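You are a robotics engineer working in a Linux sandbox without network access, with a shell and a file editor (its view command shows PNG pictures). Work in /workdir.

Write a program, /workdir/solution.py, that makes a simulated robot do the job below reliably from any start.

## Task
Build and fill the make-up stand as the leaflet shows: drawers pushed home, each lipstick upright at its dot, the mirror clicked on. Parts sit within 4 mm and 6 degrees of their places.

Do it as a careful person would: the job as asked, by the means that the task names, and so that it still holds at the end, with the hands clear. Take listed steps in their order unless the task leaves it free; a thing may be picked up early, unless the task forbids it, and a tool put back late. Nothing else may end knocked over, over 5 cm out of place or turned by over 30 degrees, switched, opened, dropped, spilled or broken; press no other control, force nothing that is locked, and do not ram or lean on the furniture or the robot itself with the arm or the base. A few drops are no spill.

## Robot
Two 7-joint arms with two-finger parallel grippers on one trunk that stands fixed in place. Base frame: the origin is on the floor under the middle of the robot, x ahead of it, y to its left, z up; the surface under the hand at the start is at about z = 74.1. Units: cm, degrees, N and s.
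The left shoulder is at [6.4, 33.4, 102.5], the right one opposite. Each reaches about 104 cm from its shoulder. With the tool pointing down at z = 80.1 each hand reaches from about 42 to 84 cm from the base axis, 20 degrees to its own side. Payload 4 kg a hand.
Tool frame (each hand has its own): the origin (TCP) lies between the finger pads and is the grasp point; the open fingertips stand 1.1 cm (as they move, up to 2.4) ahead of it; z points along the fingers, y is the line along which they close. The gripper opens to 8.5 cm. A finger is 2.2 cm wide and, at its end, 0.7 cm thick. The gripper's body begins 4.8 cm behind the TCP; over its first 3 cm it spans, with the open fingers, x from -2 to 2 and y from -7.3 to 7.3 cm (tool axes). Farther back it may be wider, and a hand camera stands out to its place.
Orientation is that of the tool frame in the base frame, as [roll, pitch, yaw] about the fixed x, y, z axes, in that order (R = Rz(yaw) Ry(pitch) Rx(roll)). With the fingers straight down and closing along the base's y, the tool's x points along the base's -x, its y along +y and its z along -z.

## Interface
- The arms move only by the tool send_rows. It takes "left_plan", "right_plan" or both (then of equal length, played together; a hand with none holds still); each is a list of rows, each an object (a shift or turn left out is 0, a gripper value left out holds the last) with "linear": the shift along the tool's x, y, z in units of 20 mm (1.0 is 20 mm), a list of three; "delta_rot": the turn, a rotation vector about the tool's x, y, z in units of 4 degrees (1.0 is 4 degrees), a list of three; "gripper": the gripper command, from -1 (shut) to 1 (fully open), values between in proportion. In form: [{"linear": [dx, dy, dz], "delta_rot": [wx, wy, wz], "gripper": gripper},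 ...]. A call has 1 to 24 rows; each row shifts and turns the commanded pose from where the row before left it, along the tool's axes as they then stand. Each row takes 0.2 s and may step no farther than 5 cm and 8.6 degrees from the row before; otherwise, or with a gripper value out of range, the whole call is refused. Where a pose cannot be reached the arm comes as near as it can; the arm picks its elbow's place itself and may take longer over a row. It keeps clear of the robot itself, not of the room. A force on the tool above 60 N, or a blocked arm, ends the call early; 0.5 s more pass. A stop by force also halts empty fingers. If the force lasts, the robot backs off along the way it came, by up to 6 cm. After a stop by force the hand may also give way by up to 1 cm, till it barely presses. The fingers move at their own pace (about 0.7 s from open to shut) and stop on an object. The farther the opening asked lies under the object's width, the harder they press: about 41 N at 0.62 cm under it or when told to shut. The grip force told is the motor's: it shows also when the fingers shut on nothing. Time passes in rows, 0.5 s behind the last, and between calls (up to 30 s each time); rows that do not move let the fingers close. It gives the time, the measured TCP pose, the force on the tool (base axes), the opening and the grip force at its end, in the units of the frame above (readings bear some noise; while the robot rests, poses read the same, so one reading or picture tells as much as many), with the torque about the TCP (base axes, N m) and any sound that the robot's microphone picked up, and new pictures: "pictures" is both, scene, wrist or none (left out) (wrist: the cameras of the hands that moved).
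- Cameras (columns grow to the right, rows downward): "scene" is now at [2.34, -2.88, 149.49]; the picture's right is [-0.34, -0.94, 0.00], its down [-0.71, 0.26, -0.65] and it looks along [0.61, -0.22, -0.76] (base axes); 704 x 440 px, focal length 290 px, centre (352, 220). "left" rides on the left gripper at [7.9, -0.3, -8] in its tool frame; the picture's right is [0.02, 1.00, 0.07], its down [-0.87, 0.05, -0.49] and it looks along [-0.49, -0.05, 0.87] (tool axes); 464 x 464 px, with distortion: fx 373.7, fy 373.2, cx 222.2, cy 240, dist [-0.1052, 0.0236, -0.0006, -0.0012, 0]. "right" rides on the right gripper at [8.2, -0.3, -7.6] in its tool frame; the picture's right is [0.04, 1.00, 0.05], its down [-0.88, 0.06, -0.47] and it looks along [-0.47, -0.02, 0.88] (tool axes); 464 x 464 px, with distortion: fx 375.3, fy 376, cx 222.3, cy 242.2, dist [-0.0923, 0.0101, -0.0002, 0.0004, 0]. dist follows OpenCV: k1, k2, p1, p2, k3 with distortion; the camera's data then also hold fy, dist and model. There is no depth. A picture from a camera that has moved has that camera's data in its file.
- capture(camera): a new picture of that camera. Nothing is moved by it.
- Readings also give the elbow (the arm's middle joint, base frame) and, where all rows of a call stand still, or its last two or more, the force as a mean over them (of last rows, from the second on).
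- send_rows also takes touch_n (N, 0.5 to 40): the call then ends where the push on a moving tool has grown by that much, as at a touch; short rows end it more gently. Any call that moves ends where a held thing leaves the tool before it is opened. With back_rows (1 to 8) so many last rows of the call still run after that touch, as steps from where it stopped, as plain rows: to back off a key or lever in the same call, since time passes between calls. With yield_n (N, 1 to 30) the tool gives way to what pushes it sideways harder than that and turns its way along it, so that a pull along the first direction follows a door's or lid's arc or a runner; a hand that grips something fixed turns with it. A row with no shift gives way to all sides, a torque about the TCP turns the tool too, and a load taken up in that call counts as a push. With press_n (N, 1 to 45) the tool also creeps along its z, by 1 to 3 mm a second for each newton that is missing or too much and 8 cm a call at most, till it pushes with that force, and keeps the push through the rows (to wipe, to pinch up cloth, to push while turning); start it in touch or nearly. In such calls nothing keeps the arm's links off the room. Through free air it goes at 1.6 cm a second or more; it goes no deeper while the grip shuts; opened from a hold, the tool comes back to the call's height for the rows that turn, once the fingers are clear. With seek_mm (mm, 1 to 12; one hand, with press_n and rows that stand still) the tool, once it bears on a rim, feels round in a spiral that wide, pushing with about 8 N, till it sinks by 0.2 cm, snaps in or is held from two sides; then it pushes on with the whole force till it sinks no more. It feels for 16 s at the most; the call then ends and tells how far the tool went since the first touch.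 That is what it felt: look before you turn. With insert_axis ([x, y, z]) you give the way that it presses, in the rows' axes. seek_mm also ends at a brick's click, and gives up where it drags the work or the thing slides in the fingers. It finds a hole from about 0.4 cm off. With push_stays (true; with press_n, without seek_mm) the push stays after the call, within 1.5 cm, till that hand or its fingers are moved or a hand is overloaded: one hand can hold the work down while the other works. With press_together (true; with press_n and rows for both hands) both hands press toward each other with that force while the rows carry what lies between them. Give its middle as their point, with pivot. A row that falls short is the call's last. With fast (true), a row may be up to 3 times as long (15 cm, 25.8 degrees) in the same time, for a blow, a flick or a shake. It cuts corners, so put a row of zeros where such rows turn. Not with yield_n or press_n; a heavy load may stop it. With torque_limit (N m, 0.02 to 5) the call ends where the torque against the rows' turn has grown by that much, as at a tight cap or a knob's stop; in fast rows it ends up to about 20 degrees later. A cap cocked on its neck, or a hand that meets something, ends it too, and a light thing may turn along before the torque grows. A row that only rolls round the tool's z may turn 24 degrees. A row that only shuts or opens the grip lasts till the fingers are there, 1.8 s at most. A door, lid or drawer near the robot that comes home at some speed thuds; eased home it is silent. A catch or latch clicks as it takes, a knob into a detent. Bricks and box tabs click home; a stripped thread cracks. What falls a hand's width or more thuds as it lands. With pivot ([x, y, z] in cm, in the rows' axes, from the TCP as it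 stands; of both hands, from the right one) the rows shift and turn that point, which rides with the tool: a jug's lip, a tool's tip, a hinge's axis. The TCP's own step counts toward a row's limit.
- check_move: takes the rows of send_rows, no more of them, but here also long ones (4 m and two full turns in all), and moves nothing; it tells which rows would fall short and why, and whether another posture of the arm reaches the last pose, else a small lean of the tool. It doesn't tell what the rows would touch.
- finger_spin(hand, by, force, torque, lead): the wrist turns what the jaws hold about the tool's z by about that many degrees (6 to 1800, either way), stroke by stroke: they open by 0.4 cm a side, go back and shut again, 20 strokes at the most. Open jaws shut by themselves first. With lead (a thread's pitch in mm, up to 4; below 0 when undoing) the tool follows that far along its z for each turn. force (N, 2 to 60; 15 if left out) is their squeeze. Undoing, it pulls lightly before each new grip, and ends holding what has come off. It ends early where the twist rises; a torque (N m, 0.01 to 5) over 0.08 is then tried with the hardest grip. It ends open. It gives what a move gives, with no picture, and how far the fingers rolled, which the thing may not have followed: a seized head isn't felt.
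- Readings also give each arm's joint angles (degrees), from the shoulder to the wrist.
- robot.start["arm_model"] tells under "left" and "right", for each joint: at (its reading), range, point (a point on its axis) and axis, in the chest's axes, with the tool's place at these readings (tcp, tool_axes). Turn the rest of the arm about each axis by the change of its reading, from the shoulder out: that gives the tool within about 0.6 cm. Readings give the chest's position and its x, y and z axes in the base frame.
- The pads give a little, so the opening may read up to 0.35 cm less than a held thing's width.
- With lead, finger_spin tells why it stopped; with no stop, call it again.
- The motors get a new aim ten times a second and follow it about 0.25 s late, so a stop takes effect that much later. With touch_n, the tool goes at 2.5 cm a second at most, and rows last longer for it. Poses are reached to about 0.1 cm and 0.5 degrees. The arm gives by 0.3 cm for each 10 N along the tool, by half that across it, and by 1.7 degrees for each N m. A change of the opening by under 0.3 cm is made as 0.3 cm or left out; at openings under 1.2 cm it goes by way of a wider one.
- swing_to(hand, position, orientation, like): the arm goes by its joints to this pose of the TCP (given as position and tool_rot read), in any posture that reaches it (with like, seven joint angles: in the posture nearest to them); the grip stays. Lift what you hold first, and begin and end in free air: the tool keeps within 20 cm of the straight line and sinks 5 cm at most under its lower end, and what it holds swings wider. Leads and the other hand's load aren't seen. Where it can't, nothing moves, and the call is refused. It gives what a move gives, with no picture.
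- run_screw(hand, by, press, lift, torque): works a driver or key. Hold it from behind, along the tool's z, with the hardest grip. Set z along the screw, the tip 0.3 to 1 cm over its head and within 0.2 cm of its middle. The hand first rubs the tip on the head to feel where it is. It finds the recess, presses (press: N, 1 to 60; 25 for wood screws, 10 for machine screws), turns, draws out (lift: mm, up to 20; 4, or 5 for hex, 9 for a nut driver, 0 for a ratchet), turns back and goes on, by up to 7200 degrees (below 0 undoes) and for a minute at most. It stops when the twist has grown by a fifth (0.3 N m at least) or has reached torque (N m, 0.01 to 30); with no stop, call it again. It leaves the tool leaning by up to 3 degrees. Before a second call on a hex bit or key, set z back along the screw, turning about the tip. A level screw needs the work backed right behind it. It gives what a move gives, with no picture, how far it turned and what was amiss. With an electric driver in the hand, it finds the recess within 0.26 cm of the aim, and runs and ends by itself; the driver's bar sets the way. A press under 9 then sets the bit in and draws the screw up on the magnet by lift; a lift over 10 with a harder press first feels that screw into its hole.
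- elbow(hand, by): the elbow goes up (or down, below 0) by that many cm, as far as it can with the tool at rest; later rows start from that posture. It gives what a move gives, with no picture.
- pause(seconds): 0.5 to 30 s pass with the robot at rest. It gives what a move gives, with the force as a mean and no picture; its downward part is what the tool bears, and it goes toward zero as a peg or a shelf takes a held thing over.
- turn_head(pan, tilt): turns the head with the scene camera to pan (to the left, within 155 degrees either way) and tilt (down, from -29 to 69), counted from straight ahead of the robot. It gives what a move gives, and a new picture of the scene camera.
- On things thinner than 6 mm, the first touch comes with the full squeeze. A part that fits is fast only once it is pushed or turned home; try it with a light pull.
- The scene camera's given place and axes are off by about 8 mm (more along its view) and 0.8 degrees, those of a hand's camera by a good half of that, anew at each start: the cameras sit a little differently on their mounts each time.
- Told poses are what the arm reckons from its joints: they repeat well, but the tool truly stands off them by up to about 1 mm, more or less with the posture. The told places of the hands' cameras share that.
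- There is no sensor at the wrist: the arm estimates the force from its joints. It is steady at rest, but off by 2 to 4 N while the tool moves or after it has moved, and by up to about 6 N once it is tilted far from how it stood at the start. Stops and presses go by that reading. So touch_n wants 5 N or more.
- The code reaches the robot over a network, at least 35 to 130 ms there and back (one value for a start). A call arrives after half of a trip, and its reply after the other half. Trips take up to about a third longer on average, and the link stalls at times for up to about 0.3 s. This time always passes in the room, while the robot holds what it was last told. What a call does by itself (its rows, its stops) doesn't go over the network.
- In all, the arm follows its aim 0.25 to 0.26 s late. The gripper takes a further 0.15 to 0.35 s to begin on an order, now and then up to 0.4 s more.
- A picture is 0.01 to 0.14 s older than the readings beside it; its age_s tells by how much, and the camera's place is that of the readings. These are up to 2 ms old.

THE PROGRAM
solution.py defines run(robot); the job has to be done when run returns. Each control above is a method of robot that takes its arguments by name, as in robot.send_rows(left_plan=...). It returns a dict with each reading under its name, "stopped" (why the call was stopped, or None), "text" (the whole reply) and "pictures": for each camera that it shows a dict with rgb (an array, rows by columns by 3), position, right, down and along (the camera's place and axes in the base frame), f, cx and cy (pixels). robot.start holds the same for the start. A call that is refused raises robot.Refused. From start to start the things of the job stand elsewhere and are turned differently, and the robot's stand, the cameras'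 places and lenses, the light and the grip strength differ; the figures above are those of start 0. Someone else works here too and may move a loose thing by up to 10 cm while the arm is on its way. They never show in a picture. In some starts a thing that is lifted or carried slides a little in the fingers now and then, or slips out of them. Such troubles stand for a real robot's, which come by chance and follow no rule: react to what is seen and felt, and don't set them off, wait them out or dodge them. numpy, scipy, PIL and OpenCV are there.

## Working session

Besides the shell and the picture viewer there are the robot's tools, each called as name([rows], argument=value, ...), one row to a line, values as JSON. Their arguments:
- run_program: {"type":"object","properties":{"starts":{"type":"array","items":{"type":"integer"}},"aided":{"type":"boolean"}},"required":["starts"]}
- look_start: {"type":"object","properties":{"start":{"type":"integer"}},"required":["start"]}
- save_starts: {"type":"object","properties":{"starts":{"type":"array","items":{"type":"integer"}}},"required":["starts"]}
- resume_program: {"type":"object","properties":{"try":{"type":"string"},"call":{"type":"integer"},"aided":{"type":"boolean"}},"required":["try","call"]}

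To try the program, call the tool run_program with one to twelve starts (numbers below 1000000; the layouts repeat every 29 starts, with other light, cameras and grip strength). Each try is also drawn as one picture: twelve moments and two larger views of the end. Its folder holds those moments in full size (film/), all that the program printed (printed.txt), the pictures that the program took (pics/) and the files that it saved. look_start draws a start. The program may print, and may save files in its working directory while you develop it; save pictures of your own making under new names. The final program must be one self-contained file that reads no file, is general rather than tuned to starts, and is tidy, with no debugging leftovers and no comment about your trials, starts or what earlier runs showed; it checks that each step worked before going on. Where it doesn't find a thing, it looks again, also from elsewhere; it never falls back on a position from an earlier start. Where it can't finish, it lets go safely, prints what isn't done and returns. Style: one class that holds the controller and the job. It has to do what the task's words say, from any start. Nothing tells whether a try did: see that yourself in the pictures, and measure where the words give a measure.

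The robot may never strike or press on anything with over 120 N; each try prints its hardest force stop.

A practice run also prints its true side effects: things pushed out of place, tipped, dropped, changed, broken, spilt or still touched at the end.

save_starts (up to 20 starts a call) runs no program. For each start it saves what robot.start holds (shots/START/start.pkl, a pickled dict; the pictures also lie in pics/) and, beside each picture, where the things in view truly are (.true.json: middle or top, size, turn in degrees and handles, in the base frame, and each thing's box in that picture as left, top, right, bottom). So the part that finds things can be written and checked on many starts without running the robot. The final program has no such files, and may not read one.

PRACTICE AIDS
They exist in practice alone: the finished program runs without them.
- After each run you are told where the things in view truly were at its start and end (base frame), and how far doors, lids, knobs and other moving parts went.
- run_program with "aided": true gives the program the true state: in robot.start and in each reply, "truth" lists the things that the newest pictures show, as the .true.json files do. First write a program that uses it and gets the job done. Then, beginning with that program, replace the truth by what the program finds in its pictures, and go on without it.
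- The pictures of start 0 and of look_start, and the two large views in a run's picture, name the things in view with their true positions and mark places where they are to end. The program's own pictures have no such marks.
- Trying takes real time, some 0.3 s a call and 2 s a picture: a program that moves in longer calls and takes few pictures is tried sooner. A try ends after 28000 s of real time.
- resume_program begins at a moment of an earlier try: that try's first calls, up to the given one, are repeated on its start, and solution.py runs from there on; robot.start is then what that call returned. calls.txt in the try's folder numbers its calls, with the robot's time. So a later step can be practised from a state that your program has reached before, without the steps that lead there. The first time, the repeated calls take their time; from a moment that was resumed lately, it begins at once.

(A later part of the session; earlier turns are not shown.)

View /workdir/v/a.jpg

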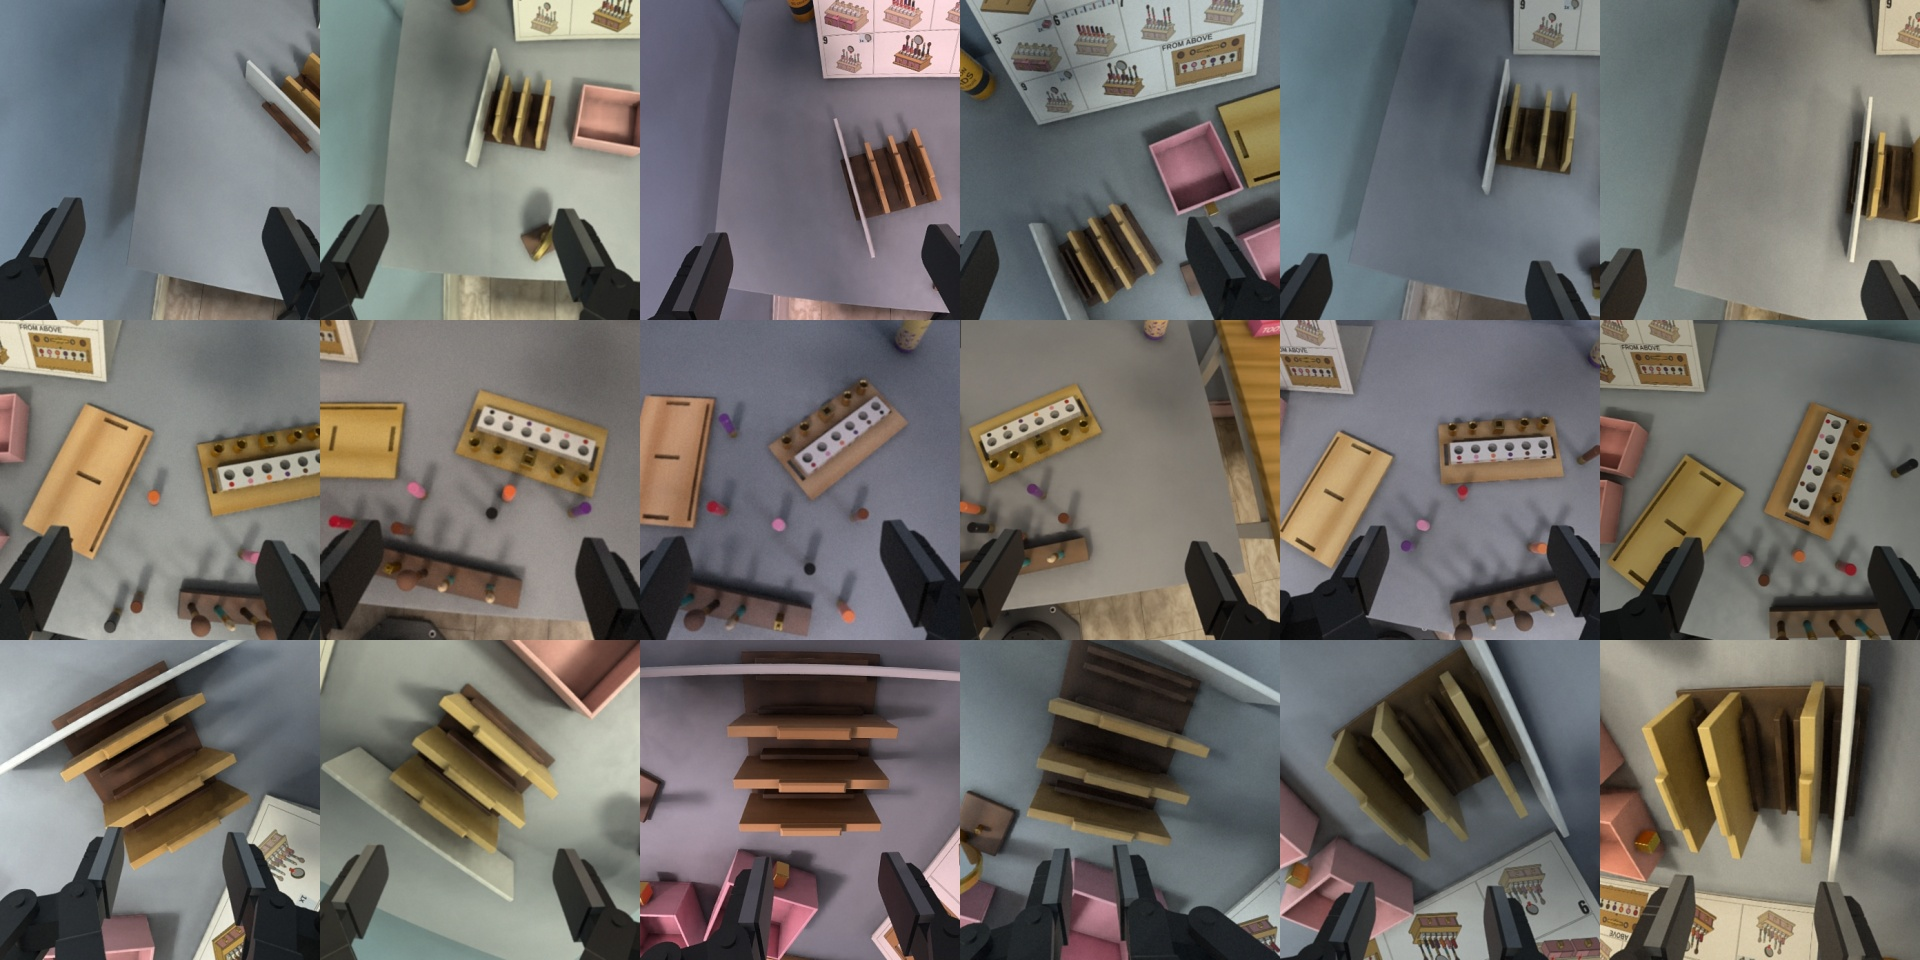

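```bash
cd /workdir && ls -la . src runs v | head -150 && cat src/a_geo.py
```

```text
.:
total 1666692
drwxr-xr-x  8 agent agent      4096 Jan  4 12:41 .
drwxr-xr-x 22 root  root       4096 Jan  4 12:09 ..
-rw-r--r--  1 agent agent      2742 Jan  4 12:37 ba.py
-rw-r--r--  1 agent agent 509297714 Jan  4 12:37 ba0.pkl
-rw-r--r--  1 agent agent 549665420 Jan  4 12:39 ba1.pkl
-rw-r--r--  1 agent agent 549757715 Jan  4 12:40 ba2.pkl
-rw-r--r--  1 agent agent      3045 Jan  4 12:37 ba2.py
-rw-r--r--  1 agent agent      1045 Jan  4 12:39 ba3.py
-rw-r--r--  1 agent agent      2927 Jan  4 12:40 ba4.py
-rw-r--r--  1 agent agent      2253 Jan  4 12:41 col.py
-rw-r--r--  1 agent agent      3318 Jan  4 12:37 dims.py
-rw-r--r--  1 agent agent      2520 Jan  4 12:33 e1.py
-rw-r--r--  1 agent agent      2466 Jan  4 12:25 lib0.py
-rw-r--r--  1 agent agent       732 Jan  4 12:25 mont.py
drwxr-xr-x  2 agent agent      4096 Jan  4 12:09 pics
drwxr-xr-x 12 agent agent      4096 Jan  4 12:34 runs
-rw-r--r--  1 agent agent  97861250 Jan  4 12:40 s1.pkl
drwxr-xr-x 31 agent agent      4096 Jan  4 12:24 shots
-rw-r--r--  1 agent agent      8993 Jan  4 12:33 solution.py
drwxr-xr-x  2 agent agent      4096 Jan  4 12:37 src
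drwxr-xr-x  3 agent agent      4096 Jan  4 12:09 start0
-rw-r--r--  1 agent agent       737 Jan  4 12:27 tr.py
drwxr-xr-x  2 agent agent      4096 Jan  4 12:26 v
-rw-r--r--  1 agent agent      1443 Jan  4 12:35 vt.py

runs:
total 48
drwxr-xr-x 12 agent agent 4096 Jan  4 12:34 .
drwxr-xr-x  8 agent agent 4096 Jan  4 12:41 ..
drwxr-xr-x  3 agent agent 4096 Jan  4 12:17 002_start1
drwxr-xr-x  4 agent agent 4096 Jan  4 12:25 004_start1
drwxr-xr-x  4 agent agent 4096 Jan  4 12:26 005_start1
drwxr-xr-x  4 agent agent 4096 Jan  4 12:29 006_start1
drwxr-xr-x  4 agent agent 4096 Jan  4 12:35 008_start0
drwxr-xr-x  4 agent agent 4096 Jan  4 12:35 008_start17
drwxr-xr-x  4 agent agent 4096 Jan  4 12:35 008_start22
drwxr-xr-x  4 agent agent 4096 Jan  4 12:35 008_start3
drwxr-xr-x  4 agent agent 4096 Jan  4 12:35 008_start4
drwxr-xr-x  4 agent agent 4096 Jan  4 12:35 008_start7

src:
total 40
drwxr-xr-x 2 agent agent  4096 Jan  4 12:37 .
drwxr-xr-x 8 agent agent  4096 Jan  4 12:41 ..
-rw-r--r-- 1 agent agent  4838 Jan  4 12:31 a_geo.py
-rw-r--r-- 1 agent agent  6410 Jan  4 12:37 b_shape.py
-rw-r--r-- 1 agent agent 10610 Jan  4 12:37 d_edge.py
-rw-r--r-- 1 agent agent  1635 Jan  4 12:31 t_mot.py

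v:
total 2176
drwxr-xr-x 2 agent agent   4096 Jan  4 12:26 .
drwxr-xr-x 8 agent agent   4096 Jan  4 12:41 ..
-rw-r--r-- 1 agent agent 476784 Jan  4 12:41 a.jpg
-rw-r--r-- 1 agent agent 795080 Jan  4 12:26 b.jpg
-rw-r--r-- 1 agent agent 941245 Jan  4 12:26 c.jpg
"""Builds and fills the make-up stand. Lengths are in cm, angles in degrees, poses are 4 x 4 matrices."""
import itertools
from types import SimpleNamespace as Record

import cv2
import numpy as np
from scipy.spatial.transform import Rotation

# ---------------------------------------------------------------- poses

X, Y, Z = np.eye(3)
norm = np.linalg.norm


def pose(place=(0, 0, 0), axes=np.eye(3)):
    result = np.eye(4)
    result[:3, :3], result[:3, 3] = axes, place
    return result


def shift(x=0., y=0., z=0.):
    return pose((x, y, z))


def turn(axis, angle=1.):
    return pose(axes=cv2.Rodrigues(np.radians(angle) * np.asarray(axis, float))[0])


def inverse(frame):
    return pose(-frame[:3, 3] @ frame[:3, :3], frame[:3, :3].T)


def apply(frame, points):
    return np.asarray(points) @ frame[:3, :3].T + frame[:3, 3]


def rotation_vector(frame):
    return Rotation.from_matrix(frame[:3, :3]).as_rotvec(degrees=True)


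def nudged(frame, step):
    """The frame shifted by step[:3] and turned by step[3:6], in its own axes."""
    return frame @ pose(step[:3]) @ turn(step[3:6])


def difference(start, end):
    """The step for which nudged(start, step) is end."""
    between = inverse(start) @ end
    return np.r_[between[:3, 3], rotation_vector(between)]


def apart(first, second):
    """Distance and angle between two poses."""
    step = difference(first, second)
    return norm(step[:3]), norm(step[3:])


def unit(vectors):
    return vectors / np.maximum(norm(vectors, axis=-1, keepdims=True), 1e-9)


def wrapped(angle, period=360.):
    return (angle + period / 2) % period - period / 2


def heading(vector):
    return np.degrees(np.arctan2(vector[1], vector[0]))


def angle_between(first, second):
    return np.degrees(np.arctan2(norm(np.cross(first, second)), np.dot(first, second)))


def aligning(start, end):
    """The smallest turn that takes one direction into another."""
    return turn(unit(np.cross(start, end)), angle_between(start, end))


# ---------------------------------------------------------------- arms

SIDES = {'left': 1, 'right': -1}
UPPER_ARM, FOREARM, WRIST_TO_TCP = 42.08, 31.44, 30.95
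FINGERS_DOWN = turn(X, 180)


def shoulder(hand):
    return np.array([6., 33. * SIDES[hand], 102.5])


def posture(hand, tools, swivel=0.):
    """Joint angles for an array of tool poses, with the elbow swivelled from straight up."""
    tools = np.asarray(tools)
    reach = tools[:, :3, 3] - WRIST_TO_TCP * tools[:, :3, 2] - shoulder(hand)
    length = np.clip(norm(reach, axis=1, keepdims=True), 15, UPPER_ARM + FOREARM - 1e-3)
    ahead = unit(reach)
    across = unit(np.cross(Z, ahead))
    up = np.cos(np.radians(swivel)) * np.cross(ahead, across) + np.sin(np.radians(swivel)) * across
    along = (UPPER_ARM ** 2 - FOREARM ** 2 + length ** 2) / (2 * length)
    elbow = along * ahead + np.sqrt(UPPER_ARM ** 2 - along ** 2) * up
    hinge = np.cross(up, ahead)
    upper, lower = (np.stack([np.cross(hinge, link), hinge, link], axis=2)
                    for link in (unit(elbow), unit(length * ahead - elbow)))
    wrist = lower.transpose(0, 2, 1) @ tools[:, :3, :3] * [-1, -1, 1]

    def ball_joint(m):
        return [np.arctan2(m[:, 1, 2], m[:, 0, 2]), np.arccos(np.clip(m[:, 2, 2], -1, 1)),
                np.arctan2(m[:, 2, 1], -m[:, 2, 0])]

    bend = np.arccos(np.clip((upper[:, :, 2] * lower[:, :, 2]).sum(1), -1, 1))
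    side = SIDES[hand]
    return np.degrees(ball_joint(upper) + [bend] + ball_joint(wrist)).T * [-side, 1, side, 1, side, 1, side]


def ease(hand, tools):
    """Degrees that the tightest joint has to spare at each tool pose; negative where out of reach."""
    best = np.full(len(tools), -np.inf)
    for swivel in (0, -25, 25):
        q = posture(hand, tools, swivel)
        spare = np.min([q[:, 3] - 22, 138 - q[:, 3], 160 - abs(q[:, 4]), 112 - q[:, 5], 2 * (q[:, 5] - 12),
                        166 - abs(q[:, 6])], axis=0)
        best = np.maximum(best, spare - abs(swivel) / 5)
    return best


def route(hand, start, end, roll):
    """Poses from start to end in small steps; the tool spins the way round that the last joint allows."""
    swing = rotation_vector(aligning(start[:3, 2], end[:3, 2]))
    spin = heading((inverse(turn(swing) @ start) @ end)[:, 0])

    def steps(angle):
        count = int(max(norm(end[:3, 3] - start[:3, 3]) / 4.5, np.hypot(angle, norm(swing)) / 8.2)) + 1
        return [pose(start[:3, 3] * (1 - t) + end[:3, 3] * t, (turn(swing, t) @ start @ turn(Z, angle * t))[:3, :3])
                for t in np.arange(1, count + 1) / count]

    path = steps(spin)
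    rolls = np.unwrap(posture(hand, [start] + path)[:, 6], period=360)
    final = rolls[-1] + 360 * round((roll - rolls[0]) / 360)
    if abs(final) > 180:
        path = steps(spin - 360 * np.sign(final) * SIDES[hand])
    return path
```

```bash
cd /workdir && cat src/b_shape.py src/d_edge.py src/t_mot.py e1.py
```

```text
# ---------------------------------------------------------------- shapes
# A shape is made of solids (boxes and rods), which block the hand and the view, and of the edges that a camera sees.

EDGE_STEP, SKIN_STEP = .35, .6


def spaced(low, high, step):
    return np.linspace(low, high, int((high - low) / step + .87) + 1)


def line(start, end, faces=((0, 0, 0), (0, 0, 0)), step=EDGE_STEP):
    """A straight edge; faces holds the normals of the faces that meet there, times their widths."""
    start, end = np.array(start, float), np.array(end, float)
    count = int(norm(end - start) / step + .37) or 1
    return [('edge', np.r_[start + t * (end - start), unit(end - start), faces[0], faces[1], 0])
            for t in (np.arange(count) + .7) / (count + .4)]


def ring(centre, radius, axes=(X, Y)):
    count = int(10 + 9 * radius + .37)
    angles = np.arange(count) * 2 * np.pi / count
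    return [('edge', np.r_[centre + radius * (c * axes[0] + s * axes[1]), c * axes[1] - s * axes[0], np.zeros(7)])
            for c, s in zip(np.cos(angles), np.sin(angles))]


def rim(x, y, z, half_x, half_y):
    corners = [(x + a * half_x, y + b * half_y, z) for a, b in ((-1, -1), (1, -1), (1, 1), (-1, 1), (-1, -1))]
    return sum((line(*pair) for pair in zip(corners, corners[1:])), [])


def flanks(x, y, heights, radii):
    """The outline of a round upright body, which lies wherever the camera's rays graze it."""
    return [('edge', np.r_[x, y, z, Z, np.zeros(6), side * radius])
            for z, radius in np.broadcast(heights, radii) for side in (-1, 1)]


def box(xs, ys, zs, colour, edged=True):
    """A box between limits; a single number means plus and minus that much."""
    limits = np.array([(-span, span) if np.isscalar(span) else sorted(span) for span in (xs, ys, zs)], float)
    centre, half = limits.mean(1), np.ptp(limits, axis=1) / 2
    items = [('solid', pose(centre), half, False, colour)]
    for axis, a, b in itertools.product(range(3) if edged else (), (-1, 1), (-1, 1)):
        along, first, second = np.roll(np.eye(3), -axis, 0) * [[1], [a], [b]]
        middle = centre + (first + second) * half
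        items += line(middle - along * half, middle + along * half,
                      (first * 2 * abs(second @ half), second * 2 * abs(first @ half)))
    return items


def rod(x, y, zs, radius, colour, edged=True):
    items = [('solid', shift(x, y, np.mean(zs)), np.array([radius, radius, np.ptp(zs) / 2]), True, colour)]
    return items + (flanks(x, y, spaced(zs[0] + .25, zs[1] - .25, EDGE_STEP), radius) if edged else [])


def skin_of(half, is_round):
    """Points on a solid's surface, each with its normal."""
    rows = []
    if is_round:
        for radius in spaced(0, half[0], SKIN_STEP):
            for angle in spaced(0, 2 * np.pi, SKIN_STEP / max(radius, .1))[1:]:
                out = np.array([np.cos(angle), np.sin(angle), 0])
                if radius < half[0]:
                    rows += [np.r_[radius * out + side * half[2] * Z, side * Z] for side in (-1, 1)]
                else:
                    rows += [np.r_[radius * out + z * Z, out] for z in spaced(-half[2], half[2], SKIN_STEP)]
        return np.array(rows)
    grid = np.stack(np.meshgrid(*[spaced(-h, h, SKIN_STEP) for h in half]), -1).reshape(-1, 3)
    outside = abs(grid) > half - 1e-6
    grid, outside = grid[outside.any(1)], outside[outside.any(1)]
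    return np.c_[grid, np.eye(3)[(outside / half).argmax(1)] * np.sign(grid)]


def shape(items, scale=1., skin=True):
    frames, halves, rounds, colours = map(np.array, zip(*[item[1:] for item in items if item[0] == 'solid']))
    frames[:, :3, 3] *= scale
    edges = np.array([item[1] for item in items if item[0] == 'edge']).reshape(-1, 13)
    result = Record(frames=frames, halves=halves * scale, rounds=rounds, points=edges[:, :3] * scale,
                    tangents=edges[:, 3:6], faces=edges[:, 6:12].reshape(-1, 2, 3), radii=edges[:, 12] * scale)
    extents = np.einsum('nij,nj->ni', abs(frames[:, :3, :3]), result.halves)
    result.low, result.high = (frames[:, :3, 3] - extents).min(0), (frames[:, :3, 3] + extents).max(0)
    result.centre, result.radius = (result.low + result.high) / 2, norm(result.high - result.low) / 2
    if skin:
        skins = [skin_of(*solid) for solid in zip(result.halves, rounds)]
        points = np.vstack([apply(frame, rows[:, :3]) for frame, rows in zip(frames, skins)])
        normals = np.vstack([rows[:, 3:] @ frame[:3, :3].T for frame, rows in zip(frames, skins)])
        bare = distance_to(result, points + .05 * normals) > .02
        result.skin, result.normals = points[bare], normals[bare]
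        result.colours = np.repeat(colours, [len(rows) for rows in skins])[bare]
    return result


def in_solids(body, points):
    return (points[None] - body.frames[:, None, :3, 3]) @ body.frames[:, :3, :3]


def distance_to(body, points):
    """Signed distance from points in a shape's frame to its solids."""
    local = in_solids(body, points)
    over = abs(local) - body.halves[:, None]
    rods = body.rounds
    over[rods, :, 0] = np.hypot(local[rods, :, 0], local[rods, :, 1]) - body.halves[rods, None, 0]
    over[rods, :, 1] = -99
    a, b, c = over.transpose(2, 0, 1)
    outside = np.sqrt(np.maximum(a, 0) ** 2 + np.maximum(b, 0) ** 2 + np.maximum(c, 0) ** 2)
    return (outside + np.minimum(np.maximum(np.maximum(a, b), c), 0)).min(0)


def hidden_by(body, eye, points, grow):
    """Which points a shape hides from an eye, all in the shape's frame."""
    start = in_solids(body, eye[None])
    ray = in_solids(body, points) - start + 1e-9
    half = body.halves[:, None] + grow
    first, second = (-half - start) / ray, (half - start) / ray
    enter, leave = np.minimum(first, second), np.maximum(first, second)
    rods = body.rounds
    a, b = (ray[rods, :, :2] ** 2).sum(2), (ray[rods, :, :2] * start[rods, :, :2]).sum(2)
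    root = np.sqrt(np.maximum(b * b - a * ((start[rods, :, :2] ** 2).sum(2) - half[rods, :, 0] ** 2), 0))
    enter[rods, :, :2], leave[rods, :, :2] = ((-b - root) / a)[..., None], ((-b + root) / a)[..., None]
    return (np.maximum(enter.max(2), 3 / norm(points - eye, axis=1)) < np.minimum(leave.min(2), 1)).any(0)


def thing(name, body, frame=None, hand=None):
    """A shape at a pose; the pose is in the tool frame while a hand carries it."""
    return Record(name=name, shape=body, pose=frame, hand=hand)


# ---------------------------------------------------------------- fitting shapes to the edges in pictures

def told_camera(picture):
    axes = np.array([picture['right'], picture['down'], picture['along']]).T
    return pose(picture['position'], Rotation.from_matrix(axes).as_matrix())


def make_view(name, picture, mount, tools, hands):
    """A picture with all that is needed to place it; mount and error are the corrections to its told pose."""
    return Record(name=name, rgb=picture['rgb'], told=told_camera(picture), mount=mount, tools=tools, hands=hands,
                  error=Record(pose=pose()), centre=np.array([picture['cx'], picture['cy']]) - .5,
                  focal=np.array([picture['f'], picture.get('fy', picture['f'])]), lens=picture.get('dist', [0] * 5),
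                  smooth=cv2.GaussianBlur(picture['rgb'].astype(np.float32), (0, 0), .7), maps=None)


def camera_of(view, subject=None):
    """The camera's pose; the arm's error plays no part for what rides on the camera's own hand."""
    frame = view.told @ view.mount.pose
    return frame if subject is not None and subject.hand == view.name else frame @ view.error.pose


def placed(subject, view):
    return view.tools[subject.hand] @ subject.pose if subject.hand else subject.pose


def project(view, camera, points):
    local = (points - camera[:3, 3]) @ camera[:3, :3]
    depth = np.maximum(local[..., 2], 1e-3)
    x, y = local[..., 0] / depth, local[..., 1] / depth
    k1, k2, p1, p2, k3 = view.lens
    r = np.minimum(x * x + y * y, 1.6)
    gain = 1 + r * (k1 + r * (k2 + r * k3)) + np.clip(2 * (p1 * y + p2 * x), -.02, .02)
    return np.stack([x * gain + p2 * r, y * gain + p1 * r], -1) * view.focal + view.centre


def inside(view, pixels, border=3):
    return ((pixels > border) & (pixels < np.array(view.rgb.shape[1::-1]) - 1 - border)).all(-1)


def sample(image, pixels):
    grid = np.clip(pixels, -9, 9999).astype(np.float32)
    values = cv2.remap(image, grid.reshape(len(grid), -1, 2), None, cv2.INTER_LINEAR, borderMode=cv2.BORDER_REPLICATE)
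    return values.reshape(pixels.shape[:-1] + image.shape[2:])


def visible(view, points, blockers, subject=None):
    camera = camera_of(view, subject)
    seen = inside(view, project(view, camera, points))
    rays = unit(points - camera[:3, 3])
    for blocker, grow in [(b, -.04) for b in blockers] + [(b, .12) for b in view.hands if b is not subject]:
        frame = placed(blocker, view)
        towards = apply(frame, blocker.shape.centre) - camera[:3, 3]
        near = seen & (towards @ towards - (rays @ towards) ** 2 < blocker.shape.radius ** 2)
        if near.any():
            back = inverse(frame)
            seen[near] = ~hidden_by(blocker.shape, apply(back, camera[:3, 3]), apply(back, points[near]), grow)
    return seen


def sighting(view, subject, others):
    """The edge points of a thing that a view should show."""
    body, frame = subject.shape, placed(subject, view)
    to_eye = apply(inverse(frame), camera_of(view, subject)[:3, 3]) - body.points
    level = to_eye * [1, 1, 0]
    lean = np.minimum(abs(body.radii) / (norm(level, axis=1) + 1e-9), 1)[:, None]
    points = (body.points + abs(body.radii)[:, None] * lean * unit(level)
              + body.radii[:, None] * np.sqrt(1 - lean ** 2) * np.cross(Z, unit(level)))
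    pixels_per_cm = view.focal[0] / norm(to_eye, axis=1)
    widths = (body.faces @ unit(to_eye)[:, :, None])[..., 0].min(1) * pixels_per_cm
    crease = widths > 0
    spacing = EDGE_STEP * pixels_per_cm * norm(np.cross(body.tangents, unit(to_eye)), axis=1)
    keep = ~(crease & (widths < 3)) & (lean[:, 0] < .7)
    keep &= visible(view, apply(frame, points), [subject] + [o for o in others if o is not subject], subject)
    weights = np.where(crease, .5, 1) * np.minimum(spacing / 4, 1)
    return Record(view=view, subject=subject, index=np.flatnonzero(keep), points=points[keep],
                  tangents=body.tangents[keep], weights=weights[keep])


def sightings(views, subjects, others=()):
    found = [sighting(view, subject, others) for view in views for subject in subjects]
    return [seen for seen in found if len(seen.points) > 3]


def scan(seen, reach):
    """Samples how strong the picture's edges are across each edge point, in half pixels to either side."""
    view = seen.view
    frame, camera = placed(seen.subject, view), camera_of(view, seen.subject)
    seen.world = apply(frame, seen.points)
    pixels = project(view, camera, seen.world + .01 * np.array([0 * X, X, Y, Z])[:, None])
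    seen.pixels, slopes = pixels[0], (pixels[1:] - pixels[0]) / .01
    along = unit(np.einsum('ink,ni->nk', slopes, seen.tangents @ frame[:3, :3].T))
    seen.across = along[:, ::-1] * [1, -1]
    seen.gain = np.einsum('ink,nk->ni', slopes, seen.across)
    steps = np.arange(-2 * reach - 1, 2 * reach + 2) / 2
    track = seen.pixels[:, None] + steps[:, None] * seen.across[:, None]
    colours = sum(sample(view.smooth, track + side * along[:, None]) for side in (-1.3, 0, 1.3)) / 3
    seen.contrast = cv2.GaussianBlur(norm(colours[:, 2:] - colours[:, :-2], axis=2), (5, 1), .9)


def match(seen, tolerance):
    """Finds the offset, in pixels, from each edge point to the picture's edge that suits it best."""
    reach = int(2.5 * tolerance + 2)
    scan(seen, reach)
    before, here, after = seen.contrast[:, :-2], seen.contrast[:, 1:-1], seen.contrast[:, 2:]
    peak = (here >= before) & (here > after)
    offsets = (np.arange(1 - 2 * reach, 2 * reach) + (before - after) / np.minimum(2 * (before + after) - 4 * here, -1e-6)) / 2
    strength = peak * here ** 2 / (here ** 2 + 6. ** 2)
    best = (strength * here ** .3 * np.exp(-.5 * np.minimum((offsets / tolerance) ** 2, 50))).argmax(1)[:, None]
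    seen.strength = np.take_along_axis(strength, best, 1)[:, 0]
    seen.offsets = np.take_along_axis(offsets * peak, best, 1)[:, 0]


def leverage(seen, frame):
    """Pixels that each edge point moves for a step of the given frame."""
    moments = np.cross(seen.world - frame[:3, 3], seen.gain)
    return np.c_[seen.gain @ frame[:3, :3], np.radians(moments) @ frame[:3, :3]]


def normal_equations(all_seen, free, tolerance, extra=None, extras=0):
    """Least-squares terms of the matched edges; free lists (record, spread of its six steps, expected pose)."""
    slots = {id(record): 6 * i + np.arange(6) for i, (record, _, _) in enumerate(free)}
    prior = np.r_[np.concatenate([np.maximum(spread, 1e-4) for _, spread, _ in free]) ** -2, np.ones(extras)]
    matrix = np.diag(prior)
    vector = prior * np.r_[np.concatenate([difference(r.pose, expected) for r, _, expected in free]), np.zeros(extras)]
    for seen in all_seen:
        match(seen, tolerance)
        view, subject = seen.view, seen.subject
        by_camera = -leverage(seen, camera_of(view, subject))
        movers = [(subject, leverage(seen, placed(subject, view))), (view.mount, by_camera)]
        movers += [(view.error, by_camera)] if subject.hand != view.name else []
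        blocks = [(slots[id(record)], block) for record, block in movers if id(record) in slots]
        blocks += [(6 * len(free) + np.arange(extras), extra(seen))] if extras else []
        columns, jacobian = np.concatenate([b[0] for b in blocks]), np.hstack([b[1] for b in blocks])
        weights = seen.weights * seen.strength / (1 + (seen.offsets / tolerance) ** 2) ** 2 / tolerance ** 2
        matrix[np.ix_(columns, columns)] += jacobian.T * weights @ jacobian
        vector[columns] += jacobian.T @ (weights * seen.offsets)
    return matrix, vector


def adjust(all_seen, free, tolerances=(2.5, 1.5, 1., .8, .8), extra=None, extras=0):
    """Moves the free poses until the edges agree; returns the last step and its covariance."""
    for tolerance in tolerances:
        matrix, vector = normal_equations(all_seen, free, tolerance, extra, extras)
        step = np.linalg.solve(matrix, vector)
        for i, (record, _, _) in enumerate(free):
            record.pose = nudged(record.pose, step[6 * i:])
    return step, np.linalg.inv(matrix)


def search(all_seen, record, spread, moves):
    """Moves a pose to where most edges are met, anywhere within its spread; moves gives the pixels per step."""
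    spread, rows = np.asarray(spread, float), []
    for seen in all_seen:
        scan(seen, 1)
    typical = np.concatenate([norm(moves(seen) * spread, axis=1) for seen in all_seen])
    reach, stride = int(np.clip(3 * np.percentile(typical, 90), 4, 70)), 1 + len(typical) // 350
    for seen in all_seen:
        scan(seen, reach)
        rows.append(np.c_[moves(seen), seen.weights[:, None] * seen.contrast / (seen.contrast + 15)][::stride])
    rows = np.vstack(rows).astype(np.float32)
    levers, profiles = rows[:, :6], np.pad(rows[:, 6:], ((0, 0), (1, 1)))
    starts = np.arange(len(rows)) * profiles.shape[1] + 2 * reach + 1
    random = np.random.default_rng(0)
    best = np.zeros((1, 6))
    for width, count in ((1.1, 4000), (.35, 2000), (.15, 1500), (.06, 1000)):
        blurred = cv2.GaussianBlur(profiles, (0, 1), max(.25 * width * np.median(typical), .6), sigmaY=.01).ravel()
        steps = np.vstack([best, best[np.arange(count) % len(best)] + width * random.normal(size=(count, 6))])
        offsets = np.rint((2 * steps * spread).astype(np.float32) @ levers.T).astype(np.int32)
        scores = blurred[starts + np.clip(offsets, -2 * reach - 1, 2 * reach + 1)].sum(1)
        scores *= 1 - .004 * (steps ** 2 @ (spread > 0))
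        best = steps[np.argsort(-scores)[:count // 60]]
    record.pose = nudged(record.pose, best[0] * spread)


def support(all_seen):
    """The share of the expected edges that the pictures show, and how much of them should be in sight."""
    met = total = 0.
    for seen in all_seen:
        match(seen, 1.)
        met += (seen.weights * seen.strength * np.exp(-.5 * (seen.offsets / 1.2) ** 2)).sum()
        total += seen.weights.sum()
    return met / max(total, 1e-9), total


def fit(subject, views, spread, others=(), wide=True):
    """Fits a thing's pose to the views; returns its support, the amount in sight and the pose's covariance."""
    free = [(subject, np.asarray(spread, float), subject.pose)]
    all_seen = sightings(views, [subject], others)
    if wide and all_seen:
        search(all_seen, subject, spread, lambda seen: leverage(seen, placed(subject, seen.view)))
        adjust(all_seen, free, (2.,))
        all_seen = sightings(views, [subject], others)
    _, covariance = adjust(all_seen, free, (1.5, 1., .8, .8))
    return Record(covariance=covariance, **dict(zip(('support', 'amount'), support(all_seen))))
import pickle
class M:
    def __init__(self, robot):
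        self.robot=robot; self.state=robot.start; self.aim={h:self.tool(h) for h in SIDES}; self.D=[]
    def tool(self,h):
        return pose(self.state[h+'_position'],Rotation.from_euler('xyz',self.state[h+'_tool_rot'],degrees=True).as_matrix())
    def follow(self, paths, opening=None, pictures=None, **kw):
        count=max(map(len,paths.values())); plans={}
        for h,path in paths.items():
            path=[self.aim[h]]+path+path[-1:]*(count-len(path))
            rows=[]
            for a,b in zip(path,path[1:]):
                d=difference(a,b); row={'linear':(d[:3]/2).tolist(),'delta_rot':(d[3:]/4).tolist()}
                if opening is not None: row['gripper']=float(np.clip(opening/4.25-1,-1,1))
                rows.append(row)
            plans[h]=rows; self.aim[h]=path[-1]
        for i in range(0,count,24):
            k=dict(kw)
            if pictures and i+24>=count: k['pictures']=pictures
            self.state=self.robot.send_rows(**{h+'_plan':r[i:i+24] for h,r in plans.items()},**k)
            if self.state['stopped']: print('STOP',self.state['stopped']); break
        for h in paths:
            d,a=apart(self.aim[h],self.tool(h))
            if d>.3 or a>1.5 or self.state['stopped']:
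                print('off',h,round(d,2),round(a,1),self.state[h+'_joint angles'],posture(h,[self.aim[h]]).round()); self.aim[h]=self.tool(h)
        if pictures: self.D.append(self.state)
    def go(self, goals, still=0, **kw):
        self.follow({h:route(h,self.aim[h],g,self.state[h+'_joint angles'][6])+[g]*still for h,g in goals.items()},**kw)
def run(robot):
    m=M(robot); m.D.append(robot.start)
    rng=np.random.default_rng(int(robot.start['pictures']['left']['f']*10))
    cam={}
    for h in SIDES:
        c=robot.start['pictures'][h]; cam[h]=inverse(m.tool(h))@pose(c['position'],np.array([c['right'],c['down'],c['along']]).T)
    m.go({h:shift(0,0,110-m.aim[h][2,3])@m.aim[h] for h in SIDES},still=5,opening=3.5,pictures='wrist')
    def at(h,y,roll=0,x=55,z=110): return shift(x,y*SIDES[h],z)@turn(X,roll)@turn(Y,-38)@FINGERS_DOWN
    m.go({'left':at('left',8),'right':at('right',52)},still=2,opening=8.5,pictures='wrist')
    m.go({'left':at('left',43,15),'right':at('right',8)},still=2,pictures='wrist')
    m.go({'left':at('left',28),'right':at('right',30)},still=2,pictures='wrist')
    T={}
    for s in m.D:
        for t in s['truth']: T.setdefault(t['name'],t)
    def look(h,tgt,dist,zmin):
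        for k in range(5000):
            R=turn(Z,rng.uniform(-90,90))@turn(Y,-rng.uniform(0,45))@FINGERS_DOWN@turn(Z,rng.uniform(-180,180))
            C=R@cam[h]; d=C[:3,:3]@unit(np.array([0,-.12,1]))
            if d[2]>-.55: continue
            g=pose(np.array(tgt)-d*(dist+k/500)-C[:3,3])@R
            if g[2,3]<zmin or (g@cam[h])[2,3]<zmin+2: continue
            up=shift(0,0,max(0,97-g[2,3]))@g
            if ease(h,[g,up]).min()>12: break
        else: print('none',h,tgt); return
        m.go({h:shift(0,0,max(0,97-m.aim[h][2,3]))@m.aim[h]})
        m.go({h:up},opening=rng.choice([8.5,8.5,5,2]))
        m.go({h:g},still=2,pictures='wrist')
    park={h:shift(42,44*s,110)@turn(Y,-15)@FINGERS_DOWN for h,s in SIDES.items()}
    m.go(park)
    m.D.append(robot.turn_head(pan=robot.start['head pan, tilt'][0],tilt=50))
    def pt(n,x=0,y=0,z=0):
        t=T[n]; return apply(pose(t['centre'])@turn(Z,t['yaw']),[x,y,z])
    for n,x,d in (('make-up stand base',0,28),('make-up stand base',-6,20),('upright panel',0,22),('upright panel',-4,22),('white back panel',0,27),('pink drawer',0,22),('pink drawer',0,20)):
        look('left',pt(n,x),d,90)
    m.go({'left':shift(0,0,10)@m.aim['left']}); m.go(park)
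    for n,x,d in (('make-up stand base',0,28),('make-up stand base',6,20),('top deck',0,28),('top deck',-6,18),('top deck',6,18),('top deck',0,17),('teal shadow brush',0,26),('teal shadow brush',0,22),('teal shadow brush',0,22)):
        look('right',pt(n,x),d,91 if n!='top deck' else 86)
    for s in m.D:
        for c in s['pictures'].values(): c['rgb']=cv2.imencode('.png',c['rgb'])[1]
    pickle.dump(m.D,open('survey.pkl','wb'))
```

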